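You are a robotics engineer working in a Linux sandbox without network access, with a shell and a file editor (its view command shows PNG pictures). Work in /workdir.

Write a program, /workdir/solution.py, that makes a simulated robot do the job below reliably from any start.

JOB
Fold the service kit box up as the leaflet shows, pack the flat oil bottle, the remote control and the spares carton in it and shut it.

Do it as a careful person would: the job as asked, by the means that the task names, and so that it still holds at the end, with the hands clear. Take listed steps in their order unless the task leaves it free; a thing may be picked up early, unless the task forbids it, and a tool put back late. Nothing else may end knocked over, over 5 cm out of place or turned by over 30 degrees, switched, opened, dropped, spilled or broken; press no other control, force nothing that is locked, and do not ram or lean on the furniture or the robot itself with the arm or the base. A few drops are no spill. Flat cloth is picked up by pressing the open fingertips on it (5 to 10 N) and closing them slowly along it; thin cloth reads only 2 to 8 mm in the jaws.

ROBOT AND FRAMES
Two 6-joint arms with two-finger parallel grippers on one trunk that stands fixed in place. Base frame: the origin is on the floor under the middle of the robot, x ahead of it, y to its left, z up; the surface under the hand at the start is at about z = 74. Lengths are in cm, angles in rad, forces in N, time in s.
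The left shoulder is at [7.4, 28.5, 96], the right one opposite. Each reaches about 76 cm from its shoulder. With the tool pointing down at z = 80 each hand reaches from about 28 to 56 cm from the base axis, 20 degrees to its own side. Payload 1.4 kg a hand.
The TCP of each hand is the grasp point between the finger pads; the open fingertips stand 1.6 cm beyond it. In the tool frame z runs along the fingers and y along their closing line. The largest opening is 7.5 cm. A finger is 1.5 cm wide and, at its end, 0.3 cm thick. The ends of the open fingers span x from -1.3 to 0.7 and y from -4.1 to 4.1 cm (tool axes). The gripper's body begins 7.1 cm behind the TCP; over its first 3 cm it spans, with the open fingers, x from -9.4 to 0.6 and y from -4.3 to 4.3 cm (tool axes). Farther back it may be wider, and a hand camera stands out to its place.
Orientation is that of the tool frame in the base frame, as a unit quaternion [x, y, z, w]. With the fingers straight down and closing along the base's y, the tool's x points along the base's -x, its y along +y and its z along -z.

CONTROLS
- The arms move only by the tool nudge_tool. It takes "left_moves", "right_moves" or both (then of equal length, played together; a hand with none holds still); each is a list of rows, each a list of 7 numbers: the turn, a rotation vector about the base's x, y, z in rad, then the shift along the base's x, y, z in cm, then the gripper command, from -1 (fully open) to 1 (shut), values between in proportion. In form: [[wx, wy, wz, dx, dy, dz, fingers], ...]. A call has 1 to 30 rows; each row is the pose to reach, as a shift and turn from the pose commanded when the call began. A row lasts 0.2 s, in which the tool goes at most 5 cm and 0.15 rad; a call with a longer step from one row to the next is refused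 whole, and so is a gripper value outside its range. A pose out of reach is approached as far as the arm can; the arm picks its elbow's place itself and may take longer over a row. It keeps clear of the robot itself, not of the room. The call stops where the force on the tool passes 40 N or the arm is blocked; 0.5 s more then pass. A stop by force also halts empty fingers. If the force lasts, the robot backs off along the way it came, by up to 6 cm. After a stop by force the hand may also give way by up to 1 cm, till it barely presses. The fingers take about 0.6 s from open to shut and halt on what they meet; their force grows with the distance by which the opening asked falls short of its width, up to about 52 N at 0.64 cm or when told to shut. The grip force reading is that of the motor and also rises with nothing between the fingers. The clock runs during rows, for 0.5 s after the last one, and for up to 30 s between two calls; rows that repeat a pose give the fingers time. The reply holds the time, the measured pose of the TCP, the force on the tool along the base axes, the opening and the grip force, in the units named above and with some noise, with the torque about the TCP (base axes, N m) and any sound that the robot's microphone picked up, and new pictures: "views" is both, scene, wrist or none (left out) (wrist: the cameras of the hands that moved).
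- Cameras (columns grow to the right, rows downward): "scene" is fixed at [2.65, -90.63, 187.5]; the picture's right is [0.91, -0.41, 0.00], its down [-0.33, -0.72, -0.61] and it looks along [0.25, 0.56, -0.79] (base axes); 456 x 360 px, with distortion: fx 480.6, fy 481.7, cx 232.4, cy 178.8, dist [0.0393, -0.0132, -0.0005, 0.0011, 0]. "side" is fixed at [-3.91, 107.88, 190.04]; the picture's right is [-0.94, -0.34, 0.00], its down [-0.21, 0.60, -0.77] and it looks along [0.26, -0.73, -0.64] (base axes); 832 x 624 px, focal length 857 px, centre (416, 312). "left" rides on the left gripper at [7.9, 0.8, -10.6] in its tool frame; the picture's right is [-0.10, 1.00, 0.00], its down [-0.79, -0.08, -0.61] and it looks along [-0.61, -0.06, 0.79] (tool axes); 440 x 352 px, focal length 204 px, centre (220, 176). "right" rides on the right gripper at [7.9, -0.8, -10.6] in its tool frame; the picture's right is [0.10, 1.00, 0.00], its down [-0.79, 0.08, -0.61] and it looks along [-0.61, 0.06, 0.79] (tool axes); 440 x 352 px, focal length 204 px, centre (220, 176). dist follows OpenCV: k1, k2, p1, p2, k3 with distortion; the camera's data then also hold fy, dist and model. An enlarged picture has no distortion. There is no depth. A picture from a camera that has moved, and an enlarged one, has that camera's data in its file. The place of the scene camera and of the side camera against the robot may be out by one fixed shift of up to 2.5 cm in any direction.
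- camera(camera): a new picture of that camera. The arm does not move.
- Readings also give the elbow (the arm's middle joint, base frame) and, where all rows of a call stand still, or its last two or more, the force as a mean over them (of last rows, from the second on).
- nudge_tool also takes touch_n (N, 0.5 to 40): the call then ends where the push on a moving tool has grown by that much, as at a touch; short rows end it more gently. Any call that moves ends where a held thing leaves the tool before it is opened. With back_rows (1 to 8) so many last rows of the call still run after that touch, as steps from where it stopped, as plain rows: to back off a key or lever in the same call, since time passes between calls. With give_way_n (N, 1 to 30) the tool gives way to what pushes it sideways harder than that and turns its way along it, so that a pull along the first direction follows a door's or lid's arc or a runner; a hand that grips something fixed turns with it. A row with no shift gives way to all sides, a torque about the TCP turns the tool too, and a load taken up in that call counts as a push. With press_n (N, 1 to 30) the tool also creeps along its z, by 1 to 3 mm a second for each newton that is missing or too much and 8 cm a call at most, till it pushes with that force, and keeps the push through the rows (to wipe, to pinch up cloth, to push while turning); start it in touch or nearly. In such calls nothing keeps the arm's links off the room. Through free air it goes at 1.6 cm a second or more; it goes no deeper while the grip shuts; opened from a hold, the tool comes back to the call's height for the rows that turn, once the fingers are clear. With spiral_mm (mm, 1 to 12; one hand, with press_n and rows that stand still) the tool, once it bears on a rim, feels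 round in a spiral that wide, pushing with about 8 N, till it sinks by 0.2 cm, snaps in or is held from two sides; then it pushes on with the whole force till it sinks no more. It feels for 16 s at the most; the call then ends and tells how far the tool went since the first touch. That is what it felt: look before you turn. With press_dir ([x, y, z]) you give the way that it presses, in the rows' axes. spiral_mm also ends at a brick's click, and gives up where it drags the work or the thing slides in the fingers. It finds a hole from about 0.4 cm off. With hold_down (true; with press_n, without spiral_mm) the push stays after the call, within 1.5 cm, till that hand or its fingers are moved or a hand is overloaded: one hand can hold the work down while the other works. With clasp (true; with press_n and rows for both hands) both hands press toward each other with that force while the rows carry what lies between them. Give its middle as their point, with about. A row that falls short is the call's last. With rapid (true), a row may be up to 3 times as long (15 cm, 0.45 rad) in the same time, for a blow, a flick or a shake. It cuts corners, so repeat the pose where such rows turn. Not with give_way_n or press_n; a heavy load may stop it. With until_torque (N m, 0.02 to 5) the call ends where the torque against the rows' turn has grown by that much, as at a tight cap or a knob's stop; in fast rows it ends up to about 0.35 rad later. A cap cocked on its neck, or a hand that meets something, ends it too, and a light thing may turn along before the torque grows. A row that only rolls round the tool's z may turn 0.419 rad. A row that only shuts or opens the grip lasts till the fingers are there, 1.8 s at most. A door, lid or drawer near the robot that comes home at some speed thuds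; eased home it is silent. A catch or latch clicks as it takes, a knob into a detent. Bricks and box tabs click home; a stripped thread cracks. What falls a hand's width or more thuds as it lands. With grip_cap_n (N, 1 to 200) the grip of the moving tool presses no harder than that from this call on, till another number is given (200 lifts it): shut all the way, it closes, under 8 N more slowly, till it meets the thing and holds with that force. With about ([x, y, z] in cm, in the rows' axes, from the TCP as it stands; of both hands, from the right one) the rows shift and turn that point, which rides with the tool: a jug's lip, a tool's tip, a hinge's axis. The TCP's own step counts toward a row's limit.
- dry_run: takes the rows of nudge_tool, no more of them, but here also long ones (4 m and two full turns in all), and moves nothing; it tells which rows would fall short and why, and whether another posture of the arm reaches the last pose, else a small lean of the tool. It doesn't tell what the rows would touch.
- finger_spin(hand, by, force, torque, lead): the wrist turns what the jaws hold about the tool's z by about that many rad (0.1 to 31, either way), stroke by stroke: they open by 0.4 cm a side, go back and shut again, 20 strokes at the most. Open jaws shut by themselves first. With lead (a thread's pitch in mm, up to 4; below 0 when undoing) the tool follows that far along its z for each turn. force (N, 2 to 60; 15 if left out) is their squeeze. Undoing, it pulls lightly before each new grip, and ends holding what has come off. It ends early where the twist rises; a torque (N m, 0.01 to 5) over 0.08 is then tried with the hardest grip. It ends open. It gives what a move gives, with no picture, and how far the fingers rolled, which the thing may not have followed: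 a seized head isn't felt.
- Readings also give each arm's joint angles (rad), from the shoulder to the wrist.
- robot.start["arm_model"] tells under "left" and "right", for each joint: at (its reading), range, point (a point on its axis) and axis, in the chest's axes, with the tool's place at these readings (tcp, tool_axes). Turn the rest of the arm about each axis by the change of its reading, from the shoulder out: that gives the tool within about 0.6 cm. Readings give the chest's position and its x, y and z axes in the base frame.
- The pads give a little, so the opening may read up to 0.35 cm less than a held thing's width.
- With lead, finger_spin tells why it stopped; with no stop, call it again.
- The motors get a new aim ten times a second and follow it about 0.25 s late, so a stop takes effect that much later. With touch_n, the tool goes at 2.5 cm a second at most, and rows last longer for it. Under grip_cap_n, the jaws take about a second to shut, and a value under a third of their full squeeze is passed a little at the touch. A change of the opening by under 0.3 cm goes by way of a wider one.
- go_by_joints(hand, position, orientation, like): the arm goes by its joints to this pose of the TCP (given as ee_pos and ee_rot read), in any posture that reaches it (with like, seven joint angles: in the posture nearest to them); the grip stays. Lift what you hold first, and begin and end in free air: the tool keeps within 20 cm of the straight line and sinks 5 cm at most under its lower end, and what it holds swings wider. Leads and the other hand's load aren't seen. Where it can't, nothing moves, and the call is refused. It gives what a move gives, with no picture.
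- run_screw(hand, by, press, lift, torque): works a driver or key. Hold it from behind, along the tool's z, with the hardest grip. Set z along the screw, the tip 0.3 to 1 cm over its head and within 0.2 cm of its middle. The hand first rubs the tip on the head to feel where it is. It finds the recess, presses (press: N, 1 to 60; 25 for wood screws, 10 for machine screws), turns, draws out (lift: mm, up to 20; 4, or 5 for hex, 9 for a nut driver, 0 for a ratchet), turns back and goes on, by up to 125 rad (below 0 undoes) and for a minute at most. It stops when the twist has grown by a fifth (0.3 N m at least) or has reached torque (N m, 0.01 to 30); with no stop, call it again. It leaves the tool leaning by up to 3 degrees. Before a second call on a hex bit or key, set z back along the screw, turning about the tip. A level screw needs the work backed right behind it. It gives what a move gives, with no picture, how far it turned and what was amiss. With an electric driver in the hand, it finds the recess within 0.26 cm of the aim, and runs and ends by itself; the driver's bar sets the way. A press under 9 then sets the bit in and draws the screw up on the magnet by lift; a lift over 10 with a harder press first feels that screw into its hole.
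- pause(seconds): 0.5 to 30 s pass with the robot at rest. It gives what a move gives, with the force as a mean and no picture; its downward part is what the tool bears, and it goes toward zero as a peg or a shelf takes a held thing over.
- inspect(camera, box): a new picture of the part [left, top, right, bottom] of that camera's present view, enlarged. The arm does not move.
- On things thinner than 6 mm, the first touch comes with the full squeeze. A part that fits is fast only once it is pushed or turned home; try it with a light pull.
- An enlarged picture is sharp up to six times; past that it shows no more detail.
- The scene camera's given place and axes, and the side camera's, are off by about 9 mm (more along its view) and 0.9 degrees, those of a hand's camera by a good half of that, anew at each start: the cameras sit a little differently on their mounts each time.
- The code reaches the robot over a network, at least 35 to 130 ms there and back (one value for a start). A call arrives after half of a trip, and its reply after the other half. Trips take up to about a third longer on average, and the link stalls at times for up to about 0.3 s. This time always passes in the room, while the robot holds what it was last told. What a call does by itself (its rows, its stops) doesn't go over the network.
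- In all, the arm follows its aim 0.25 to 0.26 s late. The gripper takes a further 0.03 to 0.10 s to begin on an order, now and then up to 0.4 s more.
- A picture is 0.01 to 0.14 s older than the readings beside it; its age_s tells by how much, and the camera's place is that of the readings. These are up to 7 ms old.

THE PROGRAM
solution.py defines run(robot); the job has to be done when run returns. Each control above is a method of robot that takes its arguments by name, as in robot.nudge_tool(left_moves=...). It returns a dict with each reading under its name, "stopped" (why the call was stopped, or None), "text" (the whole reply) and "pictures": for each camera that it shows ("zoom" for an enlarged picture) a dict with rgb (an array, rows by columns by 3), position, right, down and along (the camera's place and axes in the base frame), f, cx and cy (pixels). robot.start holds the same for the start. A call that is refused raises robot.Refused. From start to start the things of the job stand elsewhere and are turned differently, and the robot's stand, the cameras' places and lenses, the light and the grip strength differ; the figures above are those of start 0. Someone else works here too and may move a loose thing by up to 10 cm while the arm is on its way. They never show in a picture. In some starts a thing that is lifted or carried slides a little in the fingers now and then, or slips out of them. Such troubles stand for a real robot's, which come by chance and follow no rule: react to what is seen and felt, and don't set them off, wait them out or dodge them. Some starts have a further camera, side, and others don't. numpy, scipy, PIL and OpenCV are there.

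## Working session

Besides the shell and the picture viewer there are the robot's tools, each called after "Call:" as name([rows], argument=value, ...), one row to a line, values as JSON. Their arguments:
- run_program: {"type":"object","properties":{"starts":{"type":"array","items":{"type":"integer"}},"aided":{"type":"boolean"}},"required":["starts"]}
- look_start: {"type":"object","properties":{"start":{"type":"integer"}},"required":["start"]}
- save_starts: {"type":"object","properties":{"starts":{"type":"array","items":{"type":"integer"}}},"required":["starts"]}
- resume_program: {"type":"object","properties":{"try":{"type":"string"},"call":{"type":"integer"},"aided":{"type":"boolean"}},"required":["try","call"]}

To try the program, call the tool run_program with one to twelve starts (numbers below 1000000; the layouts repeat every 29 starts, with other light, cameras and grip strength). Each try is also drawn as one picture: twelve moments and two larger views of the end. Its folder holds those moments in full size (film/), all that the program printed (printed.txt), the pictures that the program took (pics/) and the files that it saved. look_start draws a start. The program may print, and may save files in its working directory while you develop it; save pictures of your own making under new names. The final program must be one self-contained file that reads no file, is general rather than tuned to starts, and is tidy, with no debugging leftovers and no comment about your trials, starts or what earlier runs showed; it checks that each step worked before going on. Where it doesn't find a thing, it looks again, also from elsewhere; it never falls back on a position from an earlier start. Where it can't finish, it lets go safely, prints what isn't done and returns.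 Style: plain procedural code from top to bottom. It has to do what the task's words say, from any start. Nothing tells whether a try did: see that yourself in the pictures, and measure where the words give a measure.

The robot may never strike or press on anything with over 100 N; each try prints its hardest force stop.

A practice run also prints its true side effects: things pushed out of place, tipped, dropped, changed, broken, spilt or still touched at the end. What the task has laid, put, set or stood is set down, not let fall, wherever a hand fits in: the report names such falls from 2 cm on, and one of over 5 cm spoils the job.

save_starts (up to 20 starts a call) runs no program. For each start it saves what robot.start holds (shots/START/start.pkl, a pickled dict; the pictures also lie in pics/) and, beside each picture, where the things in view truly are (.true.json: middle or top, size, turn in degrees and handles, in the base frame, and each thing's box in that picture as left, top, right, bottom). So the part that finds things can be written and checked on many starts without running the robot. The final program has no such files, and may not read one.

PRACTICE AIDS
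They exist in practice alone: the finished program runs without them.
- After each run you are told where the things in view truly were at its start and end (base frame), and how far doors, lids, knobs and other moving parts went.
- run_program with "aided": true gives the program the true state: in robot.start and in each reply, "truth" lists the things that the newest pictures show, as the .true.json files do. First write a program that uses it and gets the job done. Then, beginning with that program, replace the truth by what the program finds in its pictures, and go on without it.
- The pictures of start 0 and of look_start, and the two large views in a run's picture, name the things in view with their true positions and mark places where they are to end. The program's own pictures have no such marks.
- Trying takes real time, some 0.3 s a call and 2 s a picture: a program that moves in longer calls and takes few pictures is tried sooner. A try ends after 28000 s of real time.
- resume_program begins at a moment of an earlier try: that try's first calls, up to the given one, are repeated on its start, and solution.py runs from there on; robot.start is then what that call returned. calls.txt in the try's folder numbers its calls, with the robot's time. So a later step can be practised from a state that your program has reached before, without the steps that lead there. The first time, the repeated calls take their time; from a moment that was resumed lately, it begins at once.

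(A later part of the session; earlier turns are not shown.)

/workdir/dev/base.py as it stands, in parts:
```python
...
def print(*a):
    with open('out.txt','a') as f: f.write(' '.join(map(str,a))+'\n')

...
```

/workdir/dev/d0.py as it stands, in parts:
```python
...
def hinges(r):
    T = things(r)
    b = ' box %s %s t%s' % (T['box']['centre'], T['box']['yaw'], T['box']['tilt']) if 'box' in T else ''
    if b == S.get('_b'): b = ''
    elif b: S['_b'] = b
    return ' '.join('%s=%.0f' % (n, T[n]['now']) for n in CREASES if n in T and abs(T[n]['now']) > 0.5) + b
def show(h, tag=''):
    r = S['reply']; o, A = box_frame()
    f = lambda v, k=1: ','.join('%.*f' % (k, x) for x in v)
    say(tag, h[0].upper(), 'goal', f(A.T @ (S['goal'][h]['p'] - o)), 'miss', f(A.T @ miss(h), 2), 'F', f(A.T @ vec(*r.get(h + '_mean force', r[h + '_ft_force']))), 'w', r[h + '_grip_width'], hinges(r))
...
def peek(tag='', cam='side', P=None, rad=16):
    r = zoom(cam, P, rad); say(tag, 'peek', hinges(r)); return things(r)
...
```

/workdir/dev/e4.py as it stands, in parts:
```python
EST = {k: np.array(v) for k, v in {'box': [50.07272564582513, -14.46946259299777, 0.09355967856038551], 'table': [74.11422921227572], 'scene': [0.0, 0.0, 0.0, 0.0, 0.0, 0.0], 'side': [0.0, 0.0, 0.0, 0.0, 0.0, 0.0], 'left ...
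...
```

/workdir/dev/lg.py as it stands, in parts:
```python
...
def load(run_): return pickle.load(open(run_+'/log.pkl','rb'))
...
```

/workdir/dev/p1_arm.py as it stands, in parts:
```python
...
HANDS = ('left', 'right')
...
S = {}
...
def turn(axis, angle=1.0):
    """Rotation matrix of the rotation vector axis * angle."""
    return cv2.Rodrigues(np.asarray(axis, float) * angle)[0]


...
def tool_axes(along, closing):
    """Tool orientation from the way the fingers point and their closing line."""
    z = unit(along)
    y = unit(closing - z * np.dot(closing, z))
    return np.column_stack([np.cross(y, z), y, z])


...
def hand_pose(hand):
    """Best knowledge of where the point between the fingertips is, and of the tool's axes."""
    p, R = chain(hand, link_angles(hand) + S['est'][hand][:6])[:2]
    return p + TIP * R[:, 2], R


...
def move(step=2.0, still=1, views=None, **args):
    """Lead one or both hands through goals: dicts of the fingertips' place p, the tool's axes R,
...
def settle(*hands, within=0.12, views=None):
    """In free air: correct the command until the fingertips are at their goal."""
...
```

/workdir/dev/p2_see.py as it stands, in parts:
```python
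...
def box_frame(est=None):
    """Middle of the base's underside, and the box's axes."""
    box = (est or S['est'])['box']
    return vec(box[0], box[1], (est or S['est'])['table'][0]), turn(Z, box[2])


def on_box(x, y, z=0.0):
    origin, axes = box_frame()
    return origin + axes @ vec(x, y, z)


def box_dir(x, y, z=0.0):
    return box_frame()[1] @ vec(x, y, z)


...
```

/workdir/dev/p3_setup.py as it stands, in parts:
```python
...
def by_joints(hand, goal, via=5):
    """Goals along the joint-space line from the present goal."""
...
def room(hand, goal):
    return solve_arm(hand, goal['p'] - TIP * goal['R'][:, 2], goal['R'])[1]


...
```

```bash
cd /workdir; cat dev/d0.py dev/build.py dev/e4.py dev/lg.py dev/mont.py
```

```text
# ======== development harness
import pickle, time, traceback, base64
LOG = []
_call = call
def call(name, **args):
    r = _call(name, **args)
    S['n'] = S.get('n', 0) + 1
    rec = {k: v for k, v in r.items() if k not in ('pictures', 'text')}
    rec['pics'] = {c: {a: b for a, b in p.items() if a != 'rgb'} for c, p in (r.get('pictures') or {}).items()}
    for c, p in (r.get('pictures') or {}).items():
        cv2.imwrite('c%03d_%s.png' % (S['n'], c), p['rgb'][:, :, ::-1])
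    LOG.append((S['n'], name, args, rec, pickle.dumps({k: v for k, v in S.items() if k not in ('robot', 'reply') and not k.startswith('_')})))
    if r.get('stopped'): say('STOP', r['stopped'][:110])
    snd = [l for l in r['text'].split('\n') if name == 'nudge_tool' and not l.startswith(('left_', 'right_', 'chest', 'time_s')) and 'joints allow' not in l and 'stops so far' not in l and not r.get('stopped')]
    if snd: say('NOTE', snd)
    return r
def say(*a):
    with open('out.txt', 'a') as f: f.write('[%d] ' % S.get('n', 0) + ' '.join(str(np.round(x, 2)) if isinstance(x, (np.ndarray, float)) else str(x) for x in a) + '\n')
NAMES = {'left side': 'side-', 'right side': 'side+', 'left front ear': 'ear-', 'right front ear': 'ear+', 'left back ear': 'rear-', 'right back ear': 'rear+', 'front wall': 'front', 'wall top': 'top', 'inner wall': 'inner', 'back wall': 'back', 'lid': 'lid', 'lid flap': 'flap', 'left lid wing': 'wing-', 'right lid wing': 'wing+'}
def things(r):
    out = {}
    for x in r.get('truth') or []:
        n = x['name'].replace('service kit ', '').replace('box ', '')
        out[NAMES.get(n, n)] = x
    return out
def true_box(T):
    b = T['box']; a = np.radians(b['yaw']); num = []
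    for n in ('front', 'back'):
        if n in T: num.append((vec(*T[n]['pivot']) - b['centre']) * (1 if n == 'back' else -1))
    for n in ('side+', 'side-'):
        if n in T: num.append(turn(Z, np.pi / 2) @ (vec(*T[n]['pivot']) - b['centre']) * (1 if n == 'side+' else -1))
    if num:
        d = np.sum(num, 0); a2 = np.arctan2(-d[0], d[1]); a += np.clip((a2 - a + np.pi) % (2 * np.pi) - np.pi, -.009, .009)
    return vec(*b['centre'][:2], a)
def hinges(r):
    T = things(r)
    b = ' box %s %s t%s' % (T['box']['centre'], T['box']['yaw'], T['box']['tilt']) if 'box' in T else ''
    if b == S.get('_b'): b = ''
    elif b: S['_b'] = b
    return ' '.join('%s=%.0f' % (n, T[n]['now']) for n in CREASES if n in T and abs(T[n]['now']) > 0.5) + b
def show(h, tag=''):
    r = S['reply']; o, A = box_frame()
    f = lambda v, k=1: ','.join('%.*f' % (k, x) for x in v)
    say(tag, h[0].upper(), 'goal', f(A.T @ (S['goal'][h]['p'] - o)), 'miss', f(A.T @ miss(h), 2), 'F', f(A.T @ vec(*r.get(h + '_mean force', r[h + '_ft_force']))), 'w', r[h + '_grip_width'], hinges(r))
def zoom(cam='side', P=None, rad=16):
    p = S['cams'][cam]; P = on_box(0, 0, 3) if P is None else P
    L = (P - p['position']) @ picture_axes(p); u, v = p['f'] * L[:2] / L[2] + [p['cx'], p['cy']]; s = p['f'] * rad / L[2]
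    H, W = (624, 832) if cam == 'side' else (360, 456)
    return call('inspect', camera=cam, box=[int(max(0, u - s * 1.3)), int(max(0, v - s)), int(min(W, u + s * 1.3)), int(min(H, v + s))])
def peek(tag='', cam='side', P=None, rad=16):
    r = zoom(cam, P, rad); say(tag, 'peek', hinges(r)); return things(r)
def run(robot):
    np.set_printoptions(suppress=True, linewidth=200)
    try:
        if RESUME:
            S.update(pickle.loads(base64.b64decode(RESUME))); S['robot'] = robot; S['reply'] = robot.start
        else:
            pickle.dump({k: v for k, v in robot.start.items()}, open('start.pkl', 'wb'))
            S['cams'] = {c: {a: b for a, b in p.items() if a != 'rgb'} for c, p in robot.start['pictures'].items()}
        main(robot)
    except Exception:
        say(traceback.format_exc())
    finally:
        pickle.dump(LOG, open('log.pkl', 'wb'))
"""build.py exp.py [run_dir call]  -> solution.py"""
import sys,glob,pickle,base64
src=''.join(open(f).read() for f in sorted(glob.glob('/workdir/dev/p[0-9]_*.py')))+open('/workdir/dev/d0.py').read()
res='None'
if len(sys.argv)>2:
    L=pickle.load(open(sys.argv[2]+'/log.pkl','rb')); n=int(sys.argv[3])
    res=repr(base64.b64encode([l for l in L if l[0]==n][0][4]).decode())
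src+='\nRESUME = '+res+'\n'+open(sys.argv[1]).read()
compile(src,'solution.py','exec')
open('/workdir/solution.py','w').write(src)
EST = {k: np.array(v) for k, v in {'box': [50.07272564582513, -14.46946259299777, 0.09355967856038551], 'table': [74.11422921227572], 'scene': [0.0, 0.0, 0.0, 0.0, 0.0, 0.0], 'side': [0.0, 0.0, 0.0, 0.0, 0.0, 0.0], 'left': [0.01033477129756877, -0.0020076649264333334, -0.018313132280953635, -0.0036129395601590944, 0.031042077016944673, 0.026132642690133198, -0.07087271735308244, 0.521113132095005, 0.6784925559457696, 0.00024810333779426945, 0.010782391763562578, 0.004739089578085639], 'right': [0.00720438269788902, -0.022463850724497, 0.006624492355107534, -0.02193512401900324, 0.034965633481838544, 0.0013507984141660715, -0.06167973086774518, -0.18000941362640754, -0.6548177029274579, 0.010991761435869862, 0.0025817489309837493, -0.001493475270889574], 'front': [0.0], 'top': [0.0], 'inner': [0.0], 'back': [0.0], 'lid': [0.0], 'flap': [0.0], 'side+': [0.0], 'ear+': [0.0], 'rear+': [0.0], 'wing+': [0.0], 'side-': [0.0], 'ear-': [0.0], 'rear-': [0.0], 'wing-': [0.0]}.items()}
def best(h,p,z,y):
    return max((tool_axes(z,s*y) for s in (1,-1)), key=lambda R: room(h,dict(p=p,R=R)))
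def main(robot):
    S['est']=EST
    for hand in HANDS:
        S['goal'][hand]['p'], S['goal'][hand]['R'] = hand_pose(hand)
    move(step=4,right=by_joints('right',rest('right')))
    p=on_box(0,6.5,3); R=best('left',p,box_dir(0,-.55,-1), box_dir(1,0))
    move(step=4,left=by_joints('left',dict(p=p+6*Z,R=R,w=6.5))); move(left=dict(p=p))
    move(left=[dict(p=on_box(0,6.5,.6)),dict(f=-12*Z)],still=2); show('left')
    ok=None
    for tilt,w,fx,fz in ((22,0,5,2.5),(12,0,4,1.5),(12,3,4,1.5),(25,3,5,2.5),(35,3,5,3)):
        say('---',tilt,w,fx,fz); a=np.radians(tilt)
        R=best('right',on_box(-16,-3,0),box_dir(np.sin(a),0,-np.cos(a)), box_dir(-1,0))
        off=box_dir(np.cos(a),0,np.sin(a))*(w/2 if w else -0.2)
        at=lambda x,z: on_box(x,-3,z)+off
        move(step=4,right=by_joints('right',dict(p=at(-15.3,4),R=R,w=w,f=0*Z),2)); move(right=dict(p=at(-15.3,.8))); settle('right')
        move(step=.4,right=dict(p=at(-15.3,0.15),f=-1*Z)); show('right')
        move(step=.4,right=[dict(f=box_dir(fx/2,0,-fz)),dict(f=box_dir(fx,0,-fz))],views='wrist'); show('right')
        for x,z,f in ((-15,.2,0),(-15,.5,0),(-14.9,1,0)):
            r=move(step=.2,right=dict(p=at(x,z),f=box_dir(fx,0,f)),views='wrist'); show('right')
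        if things(r).get('side-',{}).get('now',0)>5:
            for x,z in ((-13.5,2.4),(-12,2.8),(-10.4,2.8),(-16,3),(-9,2.8),(-16,3),(-7.5,2.4),(-16,3)):
                move(step=.7,right=dict(p=at(x,z),f=0*Z),views='wrist'); show('right')
            peek(cam='scene'); break
import sys,glob,pickle
exec(''.join(open(f).read() for f in sorted(glob.glob('/workdir/dev/p[0-9]_*.py')))+open('/workdir/dev/d0.py').read())
np.set_printoptions(suppress=True,linewidth=200,precision=2)
def load(run_): return pickle.load(open(run_+'/log.pkl','rb'))
STD=('stopped','truth','pics','time_s','chest position','chest axes')
if __name__=='__main__':
  for n,name,kw,r,st in load(sys.argv[1]):
    if int(sys.argv[2])<=n<=int(sys.argv[3]):
        s=pickle.loads(st)
        print(n,name,r.get('time_s'),{k:v for k,v in r.items() if k not in STD and not (k.split('_')[0] in HANDS and k.split('_',1)[1] in('ee_pos','ee_rot','ft_force','ft_torque','grip_width','finger_force','joint angles','elbow','mean force'))})
        for h in HANDS:
            if h+'_moves' in kw: print('   ',h,len(kw[h+'_moves']),'cmd',s['cmd'][h][0],'read',r[h+'_ee_pos'],'q',read_joints(h,r),'dq',1000*(solve_arm(h,*s['cmd'][h])[0]-read_joints(h,r)),'F',r[h+'_ft_force'],r[h+'_ft_torque'])
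import sys,cv2,numpy as np,glob,os
def mont(fs,out='tmp/a.png',cols=3,w=520,gamma=0.75):
    ims=[]
    for f in fs:
        i=cv2.imread(f) if isinstance(f,str) else f
        i=cv2.resize(i,(w,int(w*0.78)),interpolation=cv2.INTER_AREA if i.shape[1]>w else cv2.INTER_CUBIC)
        i=np.clip((i/255.)**gamma*255,0,255).astype('u1')
        if isinstance(f,str): cv2.putText(i,os.path.basename(f)[:-4],(4,16),0,0.5,(0,255,255),1)
        ims.append(i)
    while len(ims)%cols: ims.append(ims[0]*0)
    cv2.imwrite(out,np.vstack([np.hstack(ims[i:i+cols]) for i in range(0,len(ims),cols)]))
if __name__=='__main__':
    mont(sys.argv[3:],cols=int(sys.argv[1]),w=int(sys.argv[2]))
```

```bash
cd /workdir; ls start0/pics pics | head -40; cat runs/010_start16/out.txt; cat shots/16/*scene.true.json | head -c 5000
```

```text
pics:

start0/pics:
000_left.json
000_left.png
000_right.json
000_right.png
000_scene.json
000_scene.png
000_side.json
000_side.png
[16]  L goal -0.0,6.5,0.6 miss -0.11,-0.01,0.27 F 0.2,0.6,13.3 w 6.5  box [49.7, -14.3, 74.1] 5.0 t0
[16] --- 22 0 5 2.5
[22]  R goal -15.5,-3.0,0.1 miss 0.05,0.08,0.08 F -1.0,0.4,4.2 w 0.0 
[23]  R goal -15.5,-3.0,0.1 miss 0.47,0.01,0.22 F -4.9,-2.2,2.6 w 0.0  box [49.7, -14.3, 74.1] 6.0 t0
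[24]  R goal -15.2,-3.0,0.1 miss 3.12,0.97,1.47 F -0.7,0.2,0.0 w 0.0 
[25]  R goal -15.2,-3.0,0.4 miss 3.91,1.31,2.14 F 0.5,0.5,-1.1 w 0.0 
[26]  R goal -15.1,-3.0,0.9 miss 3.83,1.24,2.15 F -0.1,0.7,-1.4 w 0.0 
[26] --- 12 0 4 1.5
[32]  R goal -15.5,-3.0,0.1 miss -0.21,-0.13,0.05 F -0.9,-0.1,6.1 w 0.0 
[33]  R goal -15.5,-3.0,0.1 miss 0.45,-0.10,0.11 F -5.8,-0.5,3.8 w 0.0  box [49.8, -14.3, 74.1] 6.0 t0
[34]  R goal -15.2,-3.0,0.2 miss 0.07,-0.16,0.02 F -5.7,0.8,0.5 w 0.0 
[35]  R goal -15.2,-3.0,0.5 miss 3.06,0.98,1.41 F -0.5,0.0,-0.6 w 0.0 
[36]  R goal -15.1,-3.0,1.0 miss 3.40,1.06,1.30 F -0.8,-0.7,-1.0 w 0.0 
[36] --- 12 3 4 1.5
[42]  R goal -13.8,-3.0,0.5 miss -0.55,-0.10,0.07 F -1.3,-0.3,5.1 w 2.98 
[43]  R goal -13.8,-3.0,0.5 miss 0.45,0.12,0.05 F -4.6,-0.3,1.3 w 3.0  box [49.8, -14.2, 74.1] 6.0 t0
[44]  R goal -13.5,-3.0,0.5 miss 0.15,0.09,-0.03 F -5.0,-0.9,-0.2 w 3.0 side-=1
[45]  R goal -13.5,-3.0,0.8 miss 2.95,1.11,1.31 F 1.3,-0.0,-0.6 w 2.98 side-=1
[46]  R goal -13.4,-3.0,1.3 miss 3.37,1.34,1.44 F -0.5,-0.7,-0.3 w 2.98 side-=1
[46] --- 25 3 5 2.5
[51]  R goal -13.9,-3.0,0.8 miss -0.01,-0.21,0.07 F -0.9,0.4,3.9 w 2.98 side-=1 box [49.8, -14.3, 74.1] 6.0 t0
[52]  R goal -13.9,-3.0,0.8 miss 0.36,-0.03,0.17 F -4.6,-0.2,0.5 w 3.0 side-=1 box [49.9, -14.2, 74.1] 6.0 t0
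[53]  R goal -13.6,-3.0,0.8 miss 0.15,-0.07,0.20 F -6.5,-0.1,1.0 w 3.01 side-=1 box [49.9, -14.3, 74.1] 6.0 t0
[54]  R goal -13.6,-3.0,1.1 miss 3.47,1.20,2.30 F 0.5,1.1,-0.1 w 2.98 
[55]  R goal -13.5,-3.0,1.6 miss 3.57,1.29,2.31 F -0.0,-0.1,-0.8 w 2.98 
[55] --- 35 3 5 3
[61]  R goal -14.1,-3.0,1.0 miss -0.24,-0.20,0.15 F -4.2,-1.2,7.3 w 2.96 
[62]  R goal -14.1,-3.0,1.0 miss 1.63,0.65,0.97 F -1.3,0.2,1.9 w 2.98 
[63]  R goal -13.8,-3.0,1.1 miss 2.67,0.97,1.61 F 0.4,0.2,-1.6 w 2.98 
[64]  R goal -13.8,-3.0,1.4 miss 3.19,1.15,2.41 F -0.8,0.9,-0.9 w 2.98 
[65]  R goal -13.7,-3.0,1.9 miss 3.11,1.15,2.43 F 0.4,0.2,-1.0 w 2.98 cat: 'shots/16/*scene.true.json': No such file or directory
```

View /workdir/start0/pics/000_side.png

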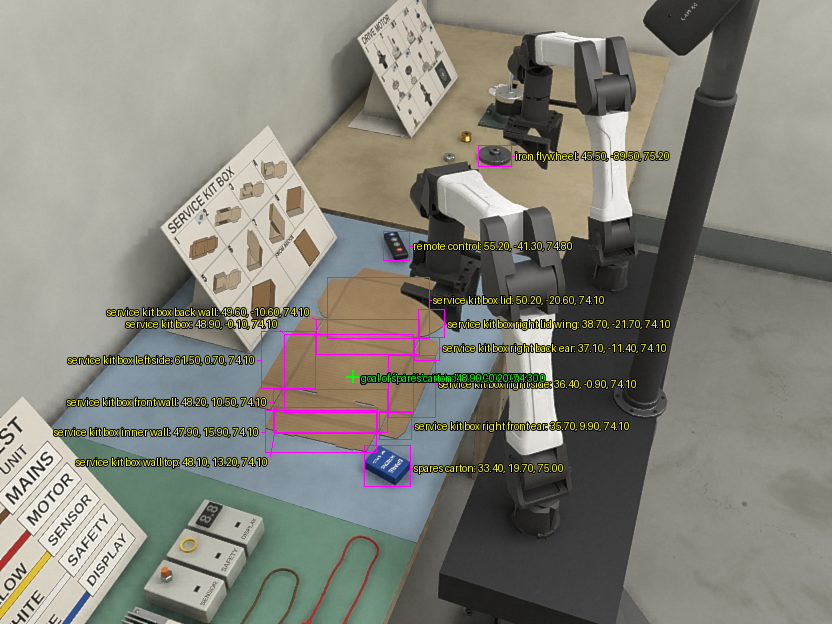

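```bash
cd /workdir; head -1 dev/e4.py > dev/e5.py; cat >> dev/e5.py <<'EOF'
def best(h,p,z,y):
    return max((tool_axes(z,s*y) for s in (1,-1)), key=lambda R: room(h,dict(p=p,R=R)))
def main(robot):
    S['est']=EST
    for hand in HANDS:
        S['goal'][hand]['p'], S['goal'][hand]['R'] = hand_pose(hand)
    h='right'
    R0=best(h,on_box(-12,-3,0),-Z,box_dir(1,0))
    def at(x,z,a,w,N=0):
        T=turn(box_dir(0,1),np.radians(a))
        return dict(p=on_box(x,-3,z)-T@box_dir(w/2,0),R=T@R0,w=w,f=-N*Z)
    move(step=4,right=by_joints(h,at(-9,5,-3,6.8))); move(right=at(-9,1,-3,6.8)); settle(h)
    move(step=.4,right=[at(-9,.3,-3,6.8),at(-9,.3,-3,6.8,15)],views='wrist',still=2); show(h)
    for a,w in ((-3,6.3),(-3,5.8),(0,5.5),(3,5.2),(8,5.0),(15,4.8),(25,4.6)):
        move(step=.4,right=at(-9,.3,a,w,15),views='wrist',still=2); show(h,'%s %s ff %s'%(a,w,S['reply']['right_finger_force']))
    peek()
    move(step=.4,right=at(-9,.3,25,7,15),views='wrist',still=2); show(h)
    move(step=1,right=[at(-9,.3,25,7,0),at(-9,6,10,7,0)],views='wrist',still=2); show(h)
    peek()
EOF
python dev/build.py dev/e5.py runs/008_start16 12; ls runs/008_start16 | head -30; head -20 runs/008_start16/calls.txt
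```

```text
c002_left.png
c003_left.png
c004_left.png
c005_left.png
c006_left.png
c008_right.png
c009_right.png
c010_right.png
c011_right.png
c012_right.png
c023_right.png
c024_zoom.png
c025_scene.png
c026_scene.png
c027_scene.png
c028_scene.png
c029_scene.png
c030_scene.png
c031_scene.png
c032_zoom.png
c033_scene.png
c034_scene.png
c035_scene.png
c036_scene.png
c037_scene.png
c038_scene.png
c039_zoom.png
calls.txt
film
film.png
1 2.8 s nudge_tool
2 5.7 s nudge_tool
3 9.6 s nudge_tool
4 13.5 s nudge_tool
5 17.4 s nudge_tool
6 20.2 s nudge_tool
7 24.1 s nudge_tool
8 27.0 s nudge_tool
9 30.9 s nudge_tool
10 34.8 s nudge_tool
11 38.7 s nudge_tool
12 41.5 s nudge_tool
13 45.5 s nudge_tool
14 49.3 s nudge_tool
15 50.8 s nudge_tool
16 51.8 s nudge_tool
17 52.9 s nudge_tool
18 53.9 s nudge_tool
19 56.0 s nudge_tool
20 60.9 s nudge_tool
```

Call:
resume_program(try="008_start16", call=12, aided=true)

```text
start 16: the program ran to its end; ended at 65 s after 17 calls; force stops 0; side effects: none; picture: runs/011_start16/film.png
truly, at the start (base frame, cm): service kit box middle [49.7, -14.3, 74.1], turned 5.0 degrees; flat oil bottle middle [41.7, -41.0, 75.0], turned 180.0 degrees; service kit box inside top [49.7, -14.1, 74.3], turned 5.0 degrees; remote control middle [53.2, -39.0, 74.8], turned 79.0 degrees; spares carton middle [49.3, 28.2, 75.0], turned -173.0 degrees; service kit box left lid wing middle [36.2, 5.5, 74.1], turned to 0.0 degrees (shut 90.0, open 0.0); service kit box left back ear middle [36.2, -5.0, 74.1], turned to 0.0 degrees (shut 90.0, open 0.0); service kit box left side middle [37.2, -15.5, 74.1], turned to 0.0 degrees (shut 90.0, open 0.0); service kit box lid middle [47.7, 6.3, 74.1], turned to 0.0 degrees (shut 90.0,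 open 0.0); service kit box back wall middle [48.7, -3.7, 74.1], turned to -0.0 degrees (shut 90.0, open 0.0); service kit box lid flap middle [46.8, 15.8, 74.1], turned to 0.0 degrees (shut 90.0, open 0.0); service kit box left front ear middle [38.2, -26.2, 74.1], turned to -0.0 degrees (shut 90.0, open 0.0); service kit box right lid wing middle [59.2, 7.7, 74.1], turned to 0.0 degrees (shut 90.0, open 0.0); service kit box right back ear middle [61.2, -2.6, 74.1], turned to 0.0 degrees (shut 90.0, open 0.0); service kit box front wall middle [50.7, -24.8, 74.1], turned to -0.0 degrees (shut 90.0, open 0.0); service kit box wall top middle [50.9, -27.5, 74.1], turned to -0.0 degrees (shut 90.0, open 0.0)
truly, at the end (base frame, cm): service kit box middle [49.6, -14.3, 74.1], turned 5.0 degrees; flat oil bottle middle [41.7, -41.0, 75.0], turned 180.0 degrees; service kit box inside top [49.6, -14.1, 74.3], turned 5.0 degrees; remote control middle [53.2, -39.0, 74.8], turned 79.0 degrees; spares carton middle [49.3, 28.2, 75.0], turned -173.0 degrees; service kit box left side middle [37.1, -15.5, 74.2], turned to 0.1 degrees (shut 90.0, open 0.0); service kit box left front ear middle [38.2, -26.1, 74.2], turned to 0.0 degrees (shut 90.0, open 0.0); service kit box left back ear middle [36.1, -5.0, 74.2], turned to 0.0 degrees (shut 90.0, open 0.0); service kit box front wall middle [50.6, -24.8, 74.2], turned to 0.0 degrees (shut 90.0, open 0.0); service kit box wall top middle [50.9, -27.5, 74.2], turned to -0.0 degrees (shut 90.0, open 0.0); service kit box inner wall middle [51.2, -30.2, 74.2], turned to -0.0 degrees (shut 90.0, open 0.0); service kit box back wall middle [48.6, -3.7, 74.2], turned to 0.0 degrees (shut 90.0, open 0.0); red lead middle [36.0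, 41.7, 74.3]; service kit box left lid wing middle [36.1, 5.5, 74.2], turned to 0.1 degrees (shut 90.0, open 0.0); service kit box right side middle [62.1, -13.0, 74.2], turned to 0.0 degrees (shut 90.0, open 0.0); service kit box right front ear middle [63.2, -23.7, 74.2], turned to -0.0 degrees (shut 90.0, open 0.0)
truly, parts that move: service kit box left lid wing turns from 90 (shut) to 0 (open) degrees: 0 at the start, 0 to 0.1 on the way, 0.1 at the end; service kit box left back ear turns from 90 (shut) to 0 (open) degrees: 0 at the start, 0 to 0 on the way, 0 at the end; service kit box left side turns from 90 (shut) to 0 (open) degrees: 0 at the start, 0 to 6.8 on the way, 0.1 at the end; service kit box lid turns from 90 (shut) to 0 (open) degrees: 0 at the start, 0 to 0 on the way, 0 at the end; service kit box back wall turns from 90 (shut) to 0 (open) degrees: -0 at the start, -0 to 0.1 on the way, 0 at the end; service kit box lid flap turns from 90 (shut) to 0 (open) degrees: 0 at the start, 0 to 0 on the way, 0 at the end; service kit box left front ear turns from 90 (shut) to 0 (open) degrees: -0 at the start, -0 to -0 on the way, 0 at the end; service kit box right lid wing turns from 90 (shut) to 0 (open) degrees: 0 at the start, 0 to 0 on the way, 0 at the end
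```

```bash
cd /workdir; cat runs/011_start16/out.txt; ls runs/011_start16; python dev/mont.py 4 440 runs/011_start16/c0{16,18,19,20,21,22,23}_right.png runs/011_start16/c024_zoom.png
```

```text
[18]  R goal -12.4,-3.0,0.1 miss 0.23,0.17,0.30 F 2.7,0.7,20.8 w 6.79  box [49.7, -14.3, 74.1] 5.0 t0
[19] -3 6.3 ff 0.1 R goal -12.1,-3.0,0.1 miss -0.27,0.13,0.18 F -1.8,0.2,18.1 w 6.26 
[20] -3 5.8 ff 0.1 R goal -11.9,-3.0,0.1 miss -0.33,0.15,0.15 F -4.1,0.5,17.9 w 5.75  box [49.6, -14.3, 74.1] 5.0 t0
[21] 0 5.5 ff 1.7 R goal -11.7,-3.0,0.3 miss -0.41,0.07,0.12 F -4.6,1.2,17.7 w 5.54 side-=3
[22] 3 5.2 ff 7.1 R goal -11.6,-3.0,0.4 miss -0.58,0.15,0.21 F -4.7,1.4,17.4 w 5.28 side-=7 box [49.7, -14.3, 74.1] 6.0 t0
[23] 8 5.0 ff 0.1 R goal -11.5,-3.0,0.6 miss -0.49,0.14,0.23 F -4.0,0.9,17.2 w 4.93 
[24] 15 4.8 ff 0.2 R goal -11.3,-3.0,0.9 miss -0.53,0.12,0.22 F -3.8,0.9,16.8 w 4.7  box [49.6, -14.3, 74.1] 5.0 t0
[25] 25 4.6 ff 0.1 R goal -11.1,-3.0,1.3 miss -0.55,0.11,0.32 F -3.8,0.9,17.2 w 4.54 
[26]  peek 
[27]  R goal -12.2,-3.0,1.8 miss -0.55,0.14,0.29 F -0.4,0.4,15.2 w 6.95 
[28]  R goal -12.4,-3.0,6.6 miss -0.18,0.09,-0.01 F 1.9,0.8,-0.5 w 7.03 
[29]  peek 
c018_right.png
c019_right.png
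c020_right.png
c021_right.png
c022_right.png
c023_right.png
c024_right.png
c025_right.png
c026_zoom.png
c027_right.png
c028_right.png
c029_zoom.png
calls.txt
film
film.png
log.pkl
out.txt
pics
printed.txt
solution.py[ WARN:0@0.011] global loadsave.cpp:275 findDecoder imread_('runs/011_start16/c016_right.png'): can't open/read file: check file path/integrity
Traceback (most recent call last):
  File "/workdir/dev/mont.py", line 13, in <module>
    mont(sys.argv[3:],cols=int(sys.argv[1]),w=int(sys.argv[2]))
    ~~~~^^^^^^^^^^^^^^^^^^^^^^^^^^^^^^^^^^^^^^^^^^^^^^^^^^^^^^^
  File "/workdir/dev/mont.py", line 6, in mont
    i=cv2.resize(i,(w,int(w*0.78)),interpolation=cv2.INTER_AREA if i.shape[1]>w else cv2.INTER_CUBIC)
                                                                   ^^^^^^^
AttributeError: 'NoneType' object has no attribute 'shape'
```

```bash
cd /workdir; python dev/mont.py 3 520 runs/011_start16/c0{18,20,21,22,23}_right.png runs/011_start16/c026_zoom.png
```

```text
(no output)
```

View /workdir/tmp/a.png

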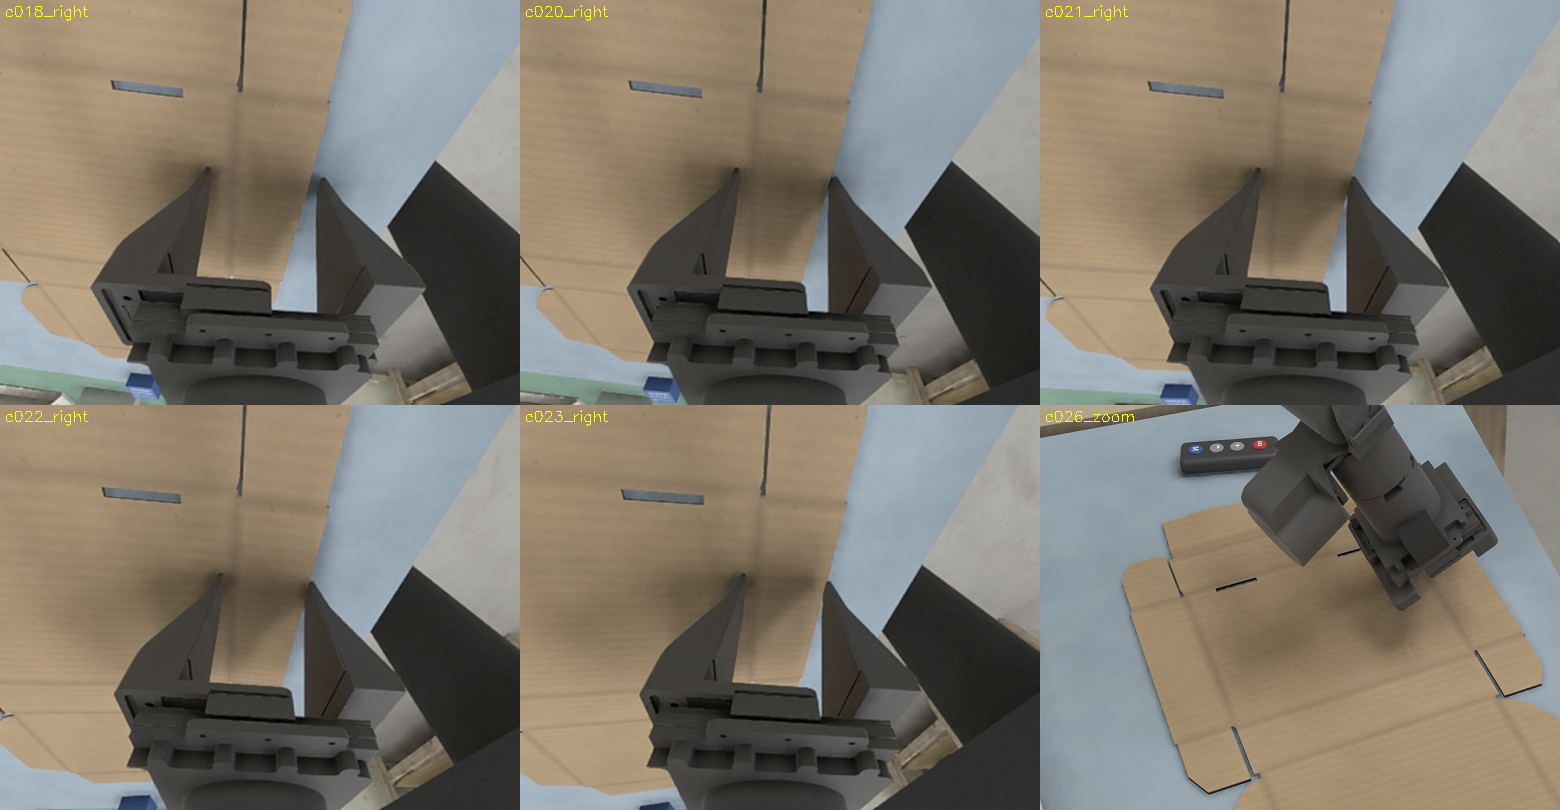

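```bash
cd /workdir; head -1 dev/e4.py > dev/e6.py; cat >> dev/e6.py <<'EOF'
def best(h,p,z,y):
    return max((tool_axes(z,s*y) for s in (1,-1)), key=lambda R: room(h,dict(p=p,R=R)))
def main(robot):
    S['est']=EST
    for hand in HANDS:
        S['goal'][hand]['p'], S['goal'][hand]['R'] = hand_pose(hand)
    h='right'
    R0=best(h,on_box(-12,-3,0),-Z,box_dir(1,0))
    def at(x,z,a,w,N=0,fx=0):
        T=turn(box_dir(0,1),np.radians(a))
        return dict(p=on_box(x,-3,z)-T@box_dir(w/2,0),R=T@R0,w=w,f=-N*Z+box_dir(fx,0))
    # friction: close the fingers while they press on the base
    move(step=4,right=by_joints(h,at(-2,5,0,7.4))); move(right=at(-2,1,0,7.4)); settle(h)
    move(step=.4,right=[at(-2,.3,0,7.4),at(-2,.3,0,7.4,20)],still=2); show(h)
    for w in (6.9,6.4,5.9):
        move(right=dict(w=w),still=2); show(h,'ff %s'%(S['reply']['right_finger_force']))
    move(step=1,right=[dict(f=0*Z),at(-7.9,1.5,-3,7.4)]); settle(h)
    move(step=.4,right=[at(-7.9,.3,-3,7.4),at(-7.9,.3,-3,7.4,24)],views='wrist',still=2); show(h)
    for a,w in ((-2,6.8),(1,6.3),(5,5.8),(10,5.3),(16,4.8),(23,4.3)):
        move(step=.4,right=at(-14.97+w,.3,a,w,24),views='wrist',still=0); show(h,'%s %s ff %s'%(a,w,S['reply']['right_finger_force']))
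    peek()
    move(step=.4,right=at(-10,.3,23,7,15),views='wrist',still=2); show(h)
    move(step=1,right=[at(-9,.3,23,7,0),at(-9,6,10,7,0)],views='wrist',still=2); show(h)
    peek()
    # drag the blank
    move(step=2,right=[at(-2,6,0,7.4),at(-2,1,0,7.4)]); settle(h)
    move(step=.4,right=[at(-2,.3,0,7.4),at(-2,.3,0,7.4,8)],still=2); show(h)
    for x in (-4,-6,-8,-10):
        move(step=1,right=at(x,.3,0,7.4,8),views='wrist',still=2); show(h)
EOF
python dev/build.py dev/e6.py runs/008_start16 12
```

```text
(no output)
```

Call:
resume_program(try="008_start16", call=12, aided=true)

```text
start 16: the program ran to its end; ended at 86 s after 30 calls; force stops 0; side effects: kit box left side is still touched; picture: runs/012_start16/film.png
truly, at the start (base frame, cm): service kit box middle [49.7, -14.3, 74.1], turned 5.0 degrees; flat oil bottle middle [41.7, -41.0, 75.0], turned 180.0 degrees; service kit box inside top [49.7, -14.1, 74.3], turned 5.0 degrees; remote control middle [53.2, -39.0, 74.8], turned 79.0 degrees; spares carton middle [49.3, 28.2, 75.0], turned -173.0 degrees; service kit box left lid wing middle [36.2, 5.5, 74.1], turned to 0.0 degrees (shut 90.0, open 0.0); service kit box left back ear middle [36.2, -5.0, 74.1], turned to 0.0 degrees (shut 90.0, open 0.0); service kit box left side middle [37.2, -15.5, 74.1], turned to 0.0 degrees (shut 90.0, open 0.0); service kit box lid middle [47.7, 6.3, 74.1], turned to 0.0 degrees (shut 90.0, open 0.0); service kit box back wall middle [48.7, -3.7, 74.1], turned to -0.0 degrees (shut 90.0, open 0.0); service kit box lid flap middle [46.8, 15.8, 74.1], turned to 0.0 degrees (shut 90.0, open 0.0); service kit box left front ear middle [38.2, -26.2, 74.1], turned to -0.0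 degrees (shut 90.0, open 0.0); service kit box right lid wing middle [59.2, 7.7, 74.1], turned to 0.0 degrees (shut 90.0, open 0.0); service kit box right back ear middle [61.2, -2.6, 74.1], turned to 0.0 degrees (shut 90.0, open 0.0); service kit box front wall middle [50.7, -24.8, 74.1], turned to -0.0 degrees (shut 90.0, open 0.0); service kit box wall top middle [50.9, -27.5, 74.1], turned to -0.0 degrees (shut 90.0, open 0.0)
truly, at the end (base frame, cm): service kit box middle [45.6, -15.3, 74.2], turned 0.0 degrees; flat oil bottle middle [41.7, -41.0, 75.0], turned 180.0 degrees; service kit box inside top [45.6, -15.1, 74.3], turned 0.0 degrees; remote control middle [53.2, -39.0, 74.8], turned 79.0 degrees; spares carton middle [49.3, 28.2, 75.0], turned -173.0 degrees; service kit box left side middle [33.0, -15.3, 74.1], turned to 0.0 degrees (shut 90.0, open 0.0); service kit box left front ear middle [33.1, -26.1, 74.2], turned to 0.1 degrees (shut 90.0, open 0.0); service kit box front wall middle [45.6, -25.8, 74.2], turned to 0.0 degrees (shut 90.0, open 0.0); service kit box wall top middle [45.7, -28.6, 74.2], turned to -0.0 degrees (shut 90.0, open 0.0); service kit box left back ear middle [33.0, -4.8, 74.2], turned to 0.2 degrees (shut 90.0, open 0.0); service kit box back wall middle [45.5, -4.7, 74.2], turned to 0.0 degrees (shut 90.0, open 0.0); service kit box inner wall middle [45.7, -31.3, 74.2], turned to -0.0 degrees (shut 90.0, open 0.0); service kit box right side middle [58.1, -15.2, 74.2], turned to 0.0 degrees (shut 90.0, open 0.0); service kit box right front ear middle [58.2, -25.9, 74.2], turned to 0.1 degrees (shut 90.0, open 0.0); service kit box right back ear middle [58.1, -4.7, 74.2], turned to 0.1 degrees (shut 90.0, open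 0.0); service kit box left lid wing middle [33.9, 5.6, 74.2], turned to 0.1 degrees (shut 90.0, open 0.0)
truly, parts that move: service kit box left lid wing turns from 90 (shut) to 0 (open) degrees: 0 at the start, 0 to 0.1 on the way, 0.1 at the end; service kit box left back ear turns from 90 (shut) to 0 (open) degrees: 0 at the start, 0 to 0.2 on the way, 0.2 at the end; service kit box left side turns from 90 (shut) to 0 (open) degrees: 0 at the start, 0 to 6.6 on the way, 0 at the end; service kit box lid turns from 90 (shut) to 0 (open) degrees: 0 at the start, -0.1 to 0 on the way, -0 at the end; service kit box back wall turns from 90 (shut) to 0 (open) degrees: -0 at the start, -0 to 0.1 on the way, 0 at the end; service kit box lid flap turns from 90 (shut) to 0 (open) degrees: 0 at the start, 0 to 0 on the way, 0 at the end; service kit box left front ear turns from 90 (shut) to 0 (open) degrees: -0 at the start, -0 to 0.1 on the way, 0.1 at the end; service kit box right lid wing turns from 90 (shut) to 0 (open) degrees: 0 at the start, 0 to 0 on the way, 0 at the end
```

```bash
cd /workdir; cat runs/012_start16/out.txt
```

```text
[18]  R goal -5.7,-3.0,0.3 miss 0.04,0.10,0.34 F -0.6,0.3,23.0 w 7.49  box [49.7, -14.3, 74.1] 5.0 t0
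[19] ff 7.0 R goal -5.7,-3.0,0.3 miss -0.01,0.04,0.29 F -0.6,0.3,23.4 w 7.02 
[20] ff 8.1 R goal -5.7,-3.0,0.3 miss -0.00,0.13,0.29 F -0.2,0.4,22.9 w 6.58 
[21] ff 7.6 R goal -5.7,-3.0,0.3 miss -0.04,0.12,0.29 F -0.8,0.1,22.9 w 6.01  box [49.7, -14.2, 74.1] 6.0 t0
[23]  R goal -11.6,-3.0,0.1 miss -0.03,0.11,0.26 F 2.2,-1.0,27.5 w 7.42  box [49.7, -14.3, 74.1] 6.0 t0
[24] -2 6.8 ff 0.0 R goal -11.6,-3.0,0.2 miss -0.09,0.04,0.20 F -5.3,-0.7,26.1 w 6.77  box [49.6, -14.3, 74.1] 5.0 t0
[25] 1 6.3 ff 11.7 R goal -11.8,-3.0,0.4 miss 0.27,0.07,0.16 F -4.9,0.9,23.9 w 6.48 side-=3
[26] 5 5.8 ff 7.9 R goal -12.1,-3.0,0.6 miss 0.44,0.09,0.14 F -4.7,0.5,23.7 w 5.93 side-=7 box [49.8, -14.2, 74.1] 6.0 t0
[27] 10 5.3 ff 0.1 R goal -12.3,-3.0,0.8 miss 0.68,0.14,0.15 F -4.5,1.2,24.4 w 5.27 side-=1 box [50.0, -14.2, 74.1] 6.0 t0
[28] 16 4.8 ff 0.0 R goal -12.5,-3.0,1.0 miss 1.18,0.11,0.09 F -3.6,1.3,24.7 w 4.69 side-=1 box [49.9, -14.1, 74.1] 6.0 t0
[29] 23 4.3 ff 0.0 R goal -12.6,-3.0,1.1 miss 1.69,0.11,0.13 F -4.3,0.2,24.5 w 4.21 side-=1
[30]  peek side-=1
[31]  R goal -13.2,-3.0,1.7 miss 0.97,0.11,0.10 F 0.3,0.3,14.7 w 6.97 side-=1
[32]  R goal -12.4,-3.0,6.6 miss -0.08,-0.06,0.00 F 2.0,0.5,-0.4 w 7.03 side-=1
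[33]  peek side-=1
[38]  R goal -5.7,-3.0,0.3 miss 0.46,0.11,0.32 F 1.9,1.3,10.9 w 7.32 side-=1
[39]  R goal -7.7,-3.0,0.3 miss 2.18,0.08,0.42 F 4.1,-0.1,6.6 w 7.3 side-=1
[40]  R goal -9.7,-3.0,0.3 miss 2.74,0.35,0.54 F 4.0,0.1,5.9 w 7.3 side-=1 box [48.9, -14.3, 74.1] 4.0 t0
[41]  R goal -11.7,-3.0,0.3 miss 2.45,0.50,0.49 F 3.7,0.7,5.1 w 7.3  box [47.2, -14.8, 74.1] 2.0 t0
[42]  R goal -13.7,-3.0,0.3 miss 2.60,0.55,0.49 F 4.0,0.7,6.1 w 7.3  box [45.6, -15.3, 74.2] 0.0 t0
```

```bash
cd /workdir; cat dev/top.py; ls shots/16 shots/16/pics tmp | head -60; python dev/lg.py runs/012_start16 23 28
```

```text
import sys; sys.path.insert(0,'/workdir/dev')
from lg import *
from mont import mont
def top(p,z,ext,Sc):
    v=take_view('scene',p)
    xs=np.arange(ext[1],ext[0],-1/Sc); ys=np.arange(ext[3],ext[2],-1/Sc)
    Yg,Xg=np.meshgrid(ys,xs); uv=project(v,(v['at'],v['axes']),np.stack([Xg,Yg,Xg*0+z],-1)).astype('f4')
    o=cv2.remap(np.ascontiguousarray(v['rgb'][:,:,::-1]),uv[...,0],uv[...,1],cv2.INTER_LINEAR)
    for x in range(-20,121,10):
        for y in range(-70,71,10): cv2.circle(o,(int((ext[3]-y)*Sc),int((ext[1]-x)*Sc)),2 if (x%50==0 and y==0) else 1,(0,0,255),-1)
    return o
if __name__=='__main__':
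    ims=[]
    for s in (1,7,15,16,17,18,19,21,22,23,24,27):
        st=pickle.load(open(f'shots/{s}/start.pkl','rb')); o=top(st['pictures']['side'],74,(10,105,-60,60),3.3); cv2.putText(o,str(s),(4,16),0,.6,(0,255,255),2); ims.append(o)
    cv2.imwrite('tmp/a.png',np.vstack([np.hstack(ims[i:i+4]) for i in (0,4,8)]))
    st=pickle.load(open('shots/0/start.pkl','rb'))
    def ray(c,u,v):
        p=st['pictures'][c]; return p['position'],unit(picture_axes(p)@vec((u-p['cx'])/p['f'],(v-p['cy'])/p['f'],1))
    for z in (88,89.3,91):
        for u,v in ((438,571),(570,238),(619,617),(655,256)):
            o,d=ray('side',u,v); print(z,o+d*(z-o[2])/d[2],end=' ')
        print()
    o,d=ray('side',438,571); P=o+d*(89.3-o[2])/d[2]
    o,d=ray('side',438,599); print('under',o+d*np.linalg.norm((P-o)[:2])/np.linalg.norm(d[:2]))
    # leaflet, start 0
    B=[]
    for u,v in ((251,351),(337,238)):
        o,d=ray('side',u,v); B.append(o+d*(74-o[2])/d[2]); print('foot',B[-1])
    e=unit(B[1]-B[0]); o,d=ray('side',161,228); print('top',o+d*((B[0]-o)@e)/(d@e))
shots/16:
pics
start.pkl

shots/16/pics:
000_left.json
000_left.png
000_left.true.json
000_right.json
000_right.png
000_right.true.json
000_scene.json
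000_scene.png
000_scene.true.json
000_side.json
000_side.png
000_side.true.json

tmp:
a.png
leaf.png
scenes1.png
sides1.png
23 nudge_tool 61.4 {"right joints allow a turn about the tool's z of": [3.491, -0.698]}
    right 11 cmd [ 33.52 -18.79  70.74] read [37.75, -18.42, 75.22] q [ 0.46  0.62  1.98  0.53  1.55 -1.2 ] dq [  1.37 111.98  58.19 -48.84 -90.     7.74] F [2.2, -0.2, 28.1] [0.0, 0.96, -0.04]
24 nudge_tool 62.2 {"right joints allow a turn about the tool's z of": [3.491, -0.698]}
    right 1 cmd [ 34.4  -18.48  71.05] read [37.88, -18.44, 75.32] q [ 0.46  0.64  1.96  0.56  1.55 -1.2 ] dq [ -3.46 111.87  36.69 -42.37 -97.82  -6.4 ] F [-5.2, -1.2, 26.1] [0.09, -0.94, 0.11]
25 nudge_tool 63.1 {"right joints allow a turn about the tool's z of": [3.491, -0.698]}
    right 1 cmd [ 35.18 -18.36  71.18] read [38.09, -18.43, 75.46] q [ 0.46  0.66  1.9   0.62  1.55 -1.2 ] dq [ -14.56  106.59   37.08  -57.84 -110.44  -24.14] F [-5.0, 0.4, 23.9] [0.05, -0.9, 0.06]
26 nudge_tool 64.5 {"right joints allow a turn about the tool's z of": [3.491, -0.698]}
    right 1 cmd [ 36.17 -18.02  71.23] read [38.17, -18.36, 75.71] q [ 0.45  0.7   1.83  0.71  1.52 -1.21] dq [-13.39 109.51  29.55 -84.84 -99.67 -30.37] F [-4.7, 0.1, 23.7] [0.07, -0.81, -0.02]
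27 nudge_tool 65.8 {"right joints allow a turn about the tool's z of": [3.491, -0.698]}
    right 1 cmd [ 37.47 -17.62  71.1 ] read [38.36, -18.28, 75.96] q [ 0.43  0.76  1.72  0.84  1.49 -1.23] dq [ -11.55  105.13   36.78 -137.82  -84.91  -36.  ] F [-4.6, 0.8, 24.4] [0.06, -0.66, 0.05]
28 nudge_tool 67.2 {"right joints allow a turn about the tool's z of": [3.491, -0.698]}
    right 1 cmd [ 39.01 -17.2   70.69] read [38.83, -18.21, 76.17] q [ 0.41  0.83  1.58  0.98  1.46 -1.26] dq [  -6.4   110.25   29.41 -176.17  -70.49  -40.32] F [-3.7, 1.0, 24.7] [0.07, -0.56, 0.06]
```

```bash
cd /workdir; cat > dev/tips.py <<'EOF'
import sys; sys.path.insert(0,'/workdir/dev')
from lg import *
for n,name,kw,r,st in load(sys.argv[1]):
    if int(sys.argv[2])<=n<=int(sys.argv[3]) and 'right_ee_pos' in r:
        S.update(pickle.loads(st)); S['reply']=r; o,A=box_frame()
        for h in HANDS:
            if h+'_moves' not in kw: continue
            p,R=hand_pose(h); w=r[h+'_grip_width']
            t=sorted([A.T@(p+s*w/2*R[:,1]-o) for s in (1,-1)],key=lambda v:v[0])
            z=A.T@R[:,2]
            print(n,h,'tips',t[0],t[1],'tilt',np.degrees(np.arcsin(z[:2])),'w',w,'ff',r[h+'_finger_force'],hinges(r))
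EOF
python dev/tips.py runs/012_start16 17 30;python dev/tips.py runs/011_start16 17 26
```

```text
17 right tips [-9.29 -2.96  0.91] [-1.79 -2.96  0.95] tilt [0.33 0.05] w 7.5 ff 0.0  box [49.7, -14.3, 74.1] 5.0 t0
18 right tips [-9.4  -2.9   0.61] [-1.91 -2.9   0.66] tilt [0.34 0.08] w 7.49 ff 0.1 
19 right tips [-9.22 -2.94  0.58] [-2.2  -2.98  0.6 ] tilt [0.2  0.16] w 7.02 ff 7.0 
20 right tips [-8.99 -2.87  0.57] [-2.41 -2.88  0.6 ] tilt [0.25 0.17] w 6.58 ff 8.1 
21 right tips [-8.74 -2.87  0.58] [-2.73 -2.89  0.6 ] tilt [0.2  0.16] w 6.01 ff 7.6  box [49.7, -14.2, 74.1] 6.0 t0
22 right tips [-15.15  -3.     1.17] [-7.98 -3.02  1.54] tilt [2.93 0.09] w 7.18 ff 0.1  box [49.7, -14.3, 74.1] 6.0 t0
23 right tips [-15.33  -2.89   0.18] [-7.92 -2.88  0.55] tilt [2.85 0.06] w 7.42 ff 0.1 
24 right tips [-15.04  -2.95   0.27] [-8.27 -2.98  0.49] tilt [ 1.91 -0.13] w 6.77 ff 0.0  box [49.6, -14.3, 74.1] 5.0 t0
25 right tips [-14.79  -2.92   0.52] [-8.31 -2.94  0.51] tilt [-0.07 -1.02] w 6.48 ff 11.7 side-=3
26 right tips [-14.57  -2.9    0.87] [-8.66 -2.92  0.51] tilt [-3.54 -0.84] w 5.93 ff 7.9 side-=7 box [49.8, -14.2, 74.1] 6.0 t0
27 right tips [-14.21  -2.86   1.3 ] [-9.   -2.87  0.52] tilt [-8.5  -0.73] w 5.27 ff 0.1 side-=1 box [50.0, -14.2, 74.1] 6.0 t0
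28 right tips [-13.58  -2.89   1.59] [-9.02 -2.88  0.51] tilt [-13.35  -0.3 ] w 4.69 ff 0.0 side-=1 box [49.9, -14.1, 74.1] 6.0 t0
29 right tips [-12.95  -2.9    1.96] [-8.97 -2.88  0.59] tilt [-19.06   0.  ] w 4.21 ff 0.0 side-=1
17 right tips [-16.06  -3.09   0.61] [-9.25 -3.08  0.92] tilt [ 2.58 -0.32] w 6.82 ff 0.1  box [49.7, -14.3, 74.1] 5.0 t0
18 right tips [-15.56  -2.83   0.22] [-8.78 -2.83  0.64] tilt [3.54 0.25] w 6.79 ff 0.1 
19 right tips [-15.55  -2.86   0.17] [-9.29 -2.87  0.46] tilt [2.61 0.18] w 6.26 ff 0.1 
20 right tips [-15.1   -2.84   0.16] [-9.35 -2.86  0.43] tilt [2.69 0.02] w 5.75 ff 0.1  box [49.6, -14.3, 74.1] 5.0 t0
21 right tips [-14.93  -2.94   0.44] [-9.39 -2.93  0.4 ] tilt [-0.42 -0.5 ] w 5.54 ff 1.7 side-=3
22 right tips [-14.81  -2.86   0.82] [-9.54 -2.85  0.46] tilt [-3.94 -0.61] w 5.28 ff 7.1 side-=7 box [49.7, -14.3, 74.1] 6.0 t0
23 right tips [-14.4   -2.87   1.25] [-9.53 -2.85  0.5 ] tilt [-8.69 -0.6 ] w 4.93 ff 0.1 
24 right tips [-14.11  -2.89   1.78] [-9.59 -2.87  0.5 ] tilt [-15.79  -0.2 ] w 4.7 ff 0.2  box [49.6, -14.3, 74.1] 5.0 t0
25 right tips [-13.67  -2.89   2.59] [-9.59 -2.88  0.59] tilt [-26.16  -0.4 ] w 4.54 ff 0.1 
```

```bash
cd /workdir; python dev/top.py >/dev/null
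```

```text
(no output)
```

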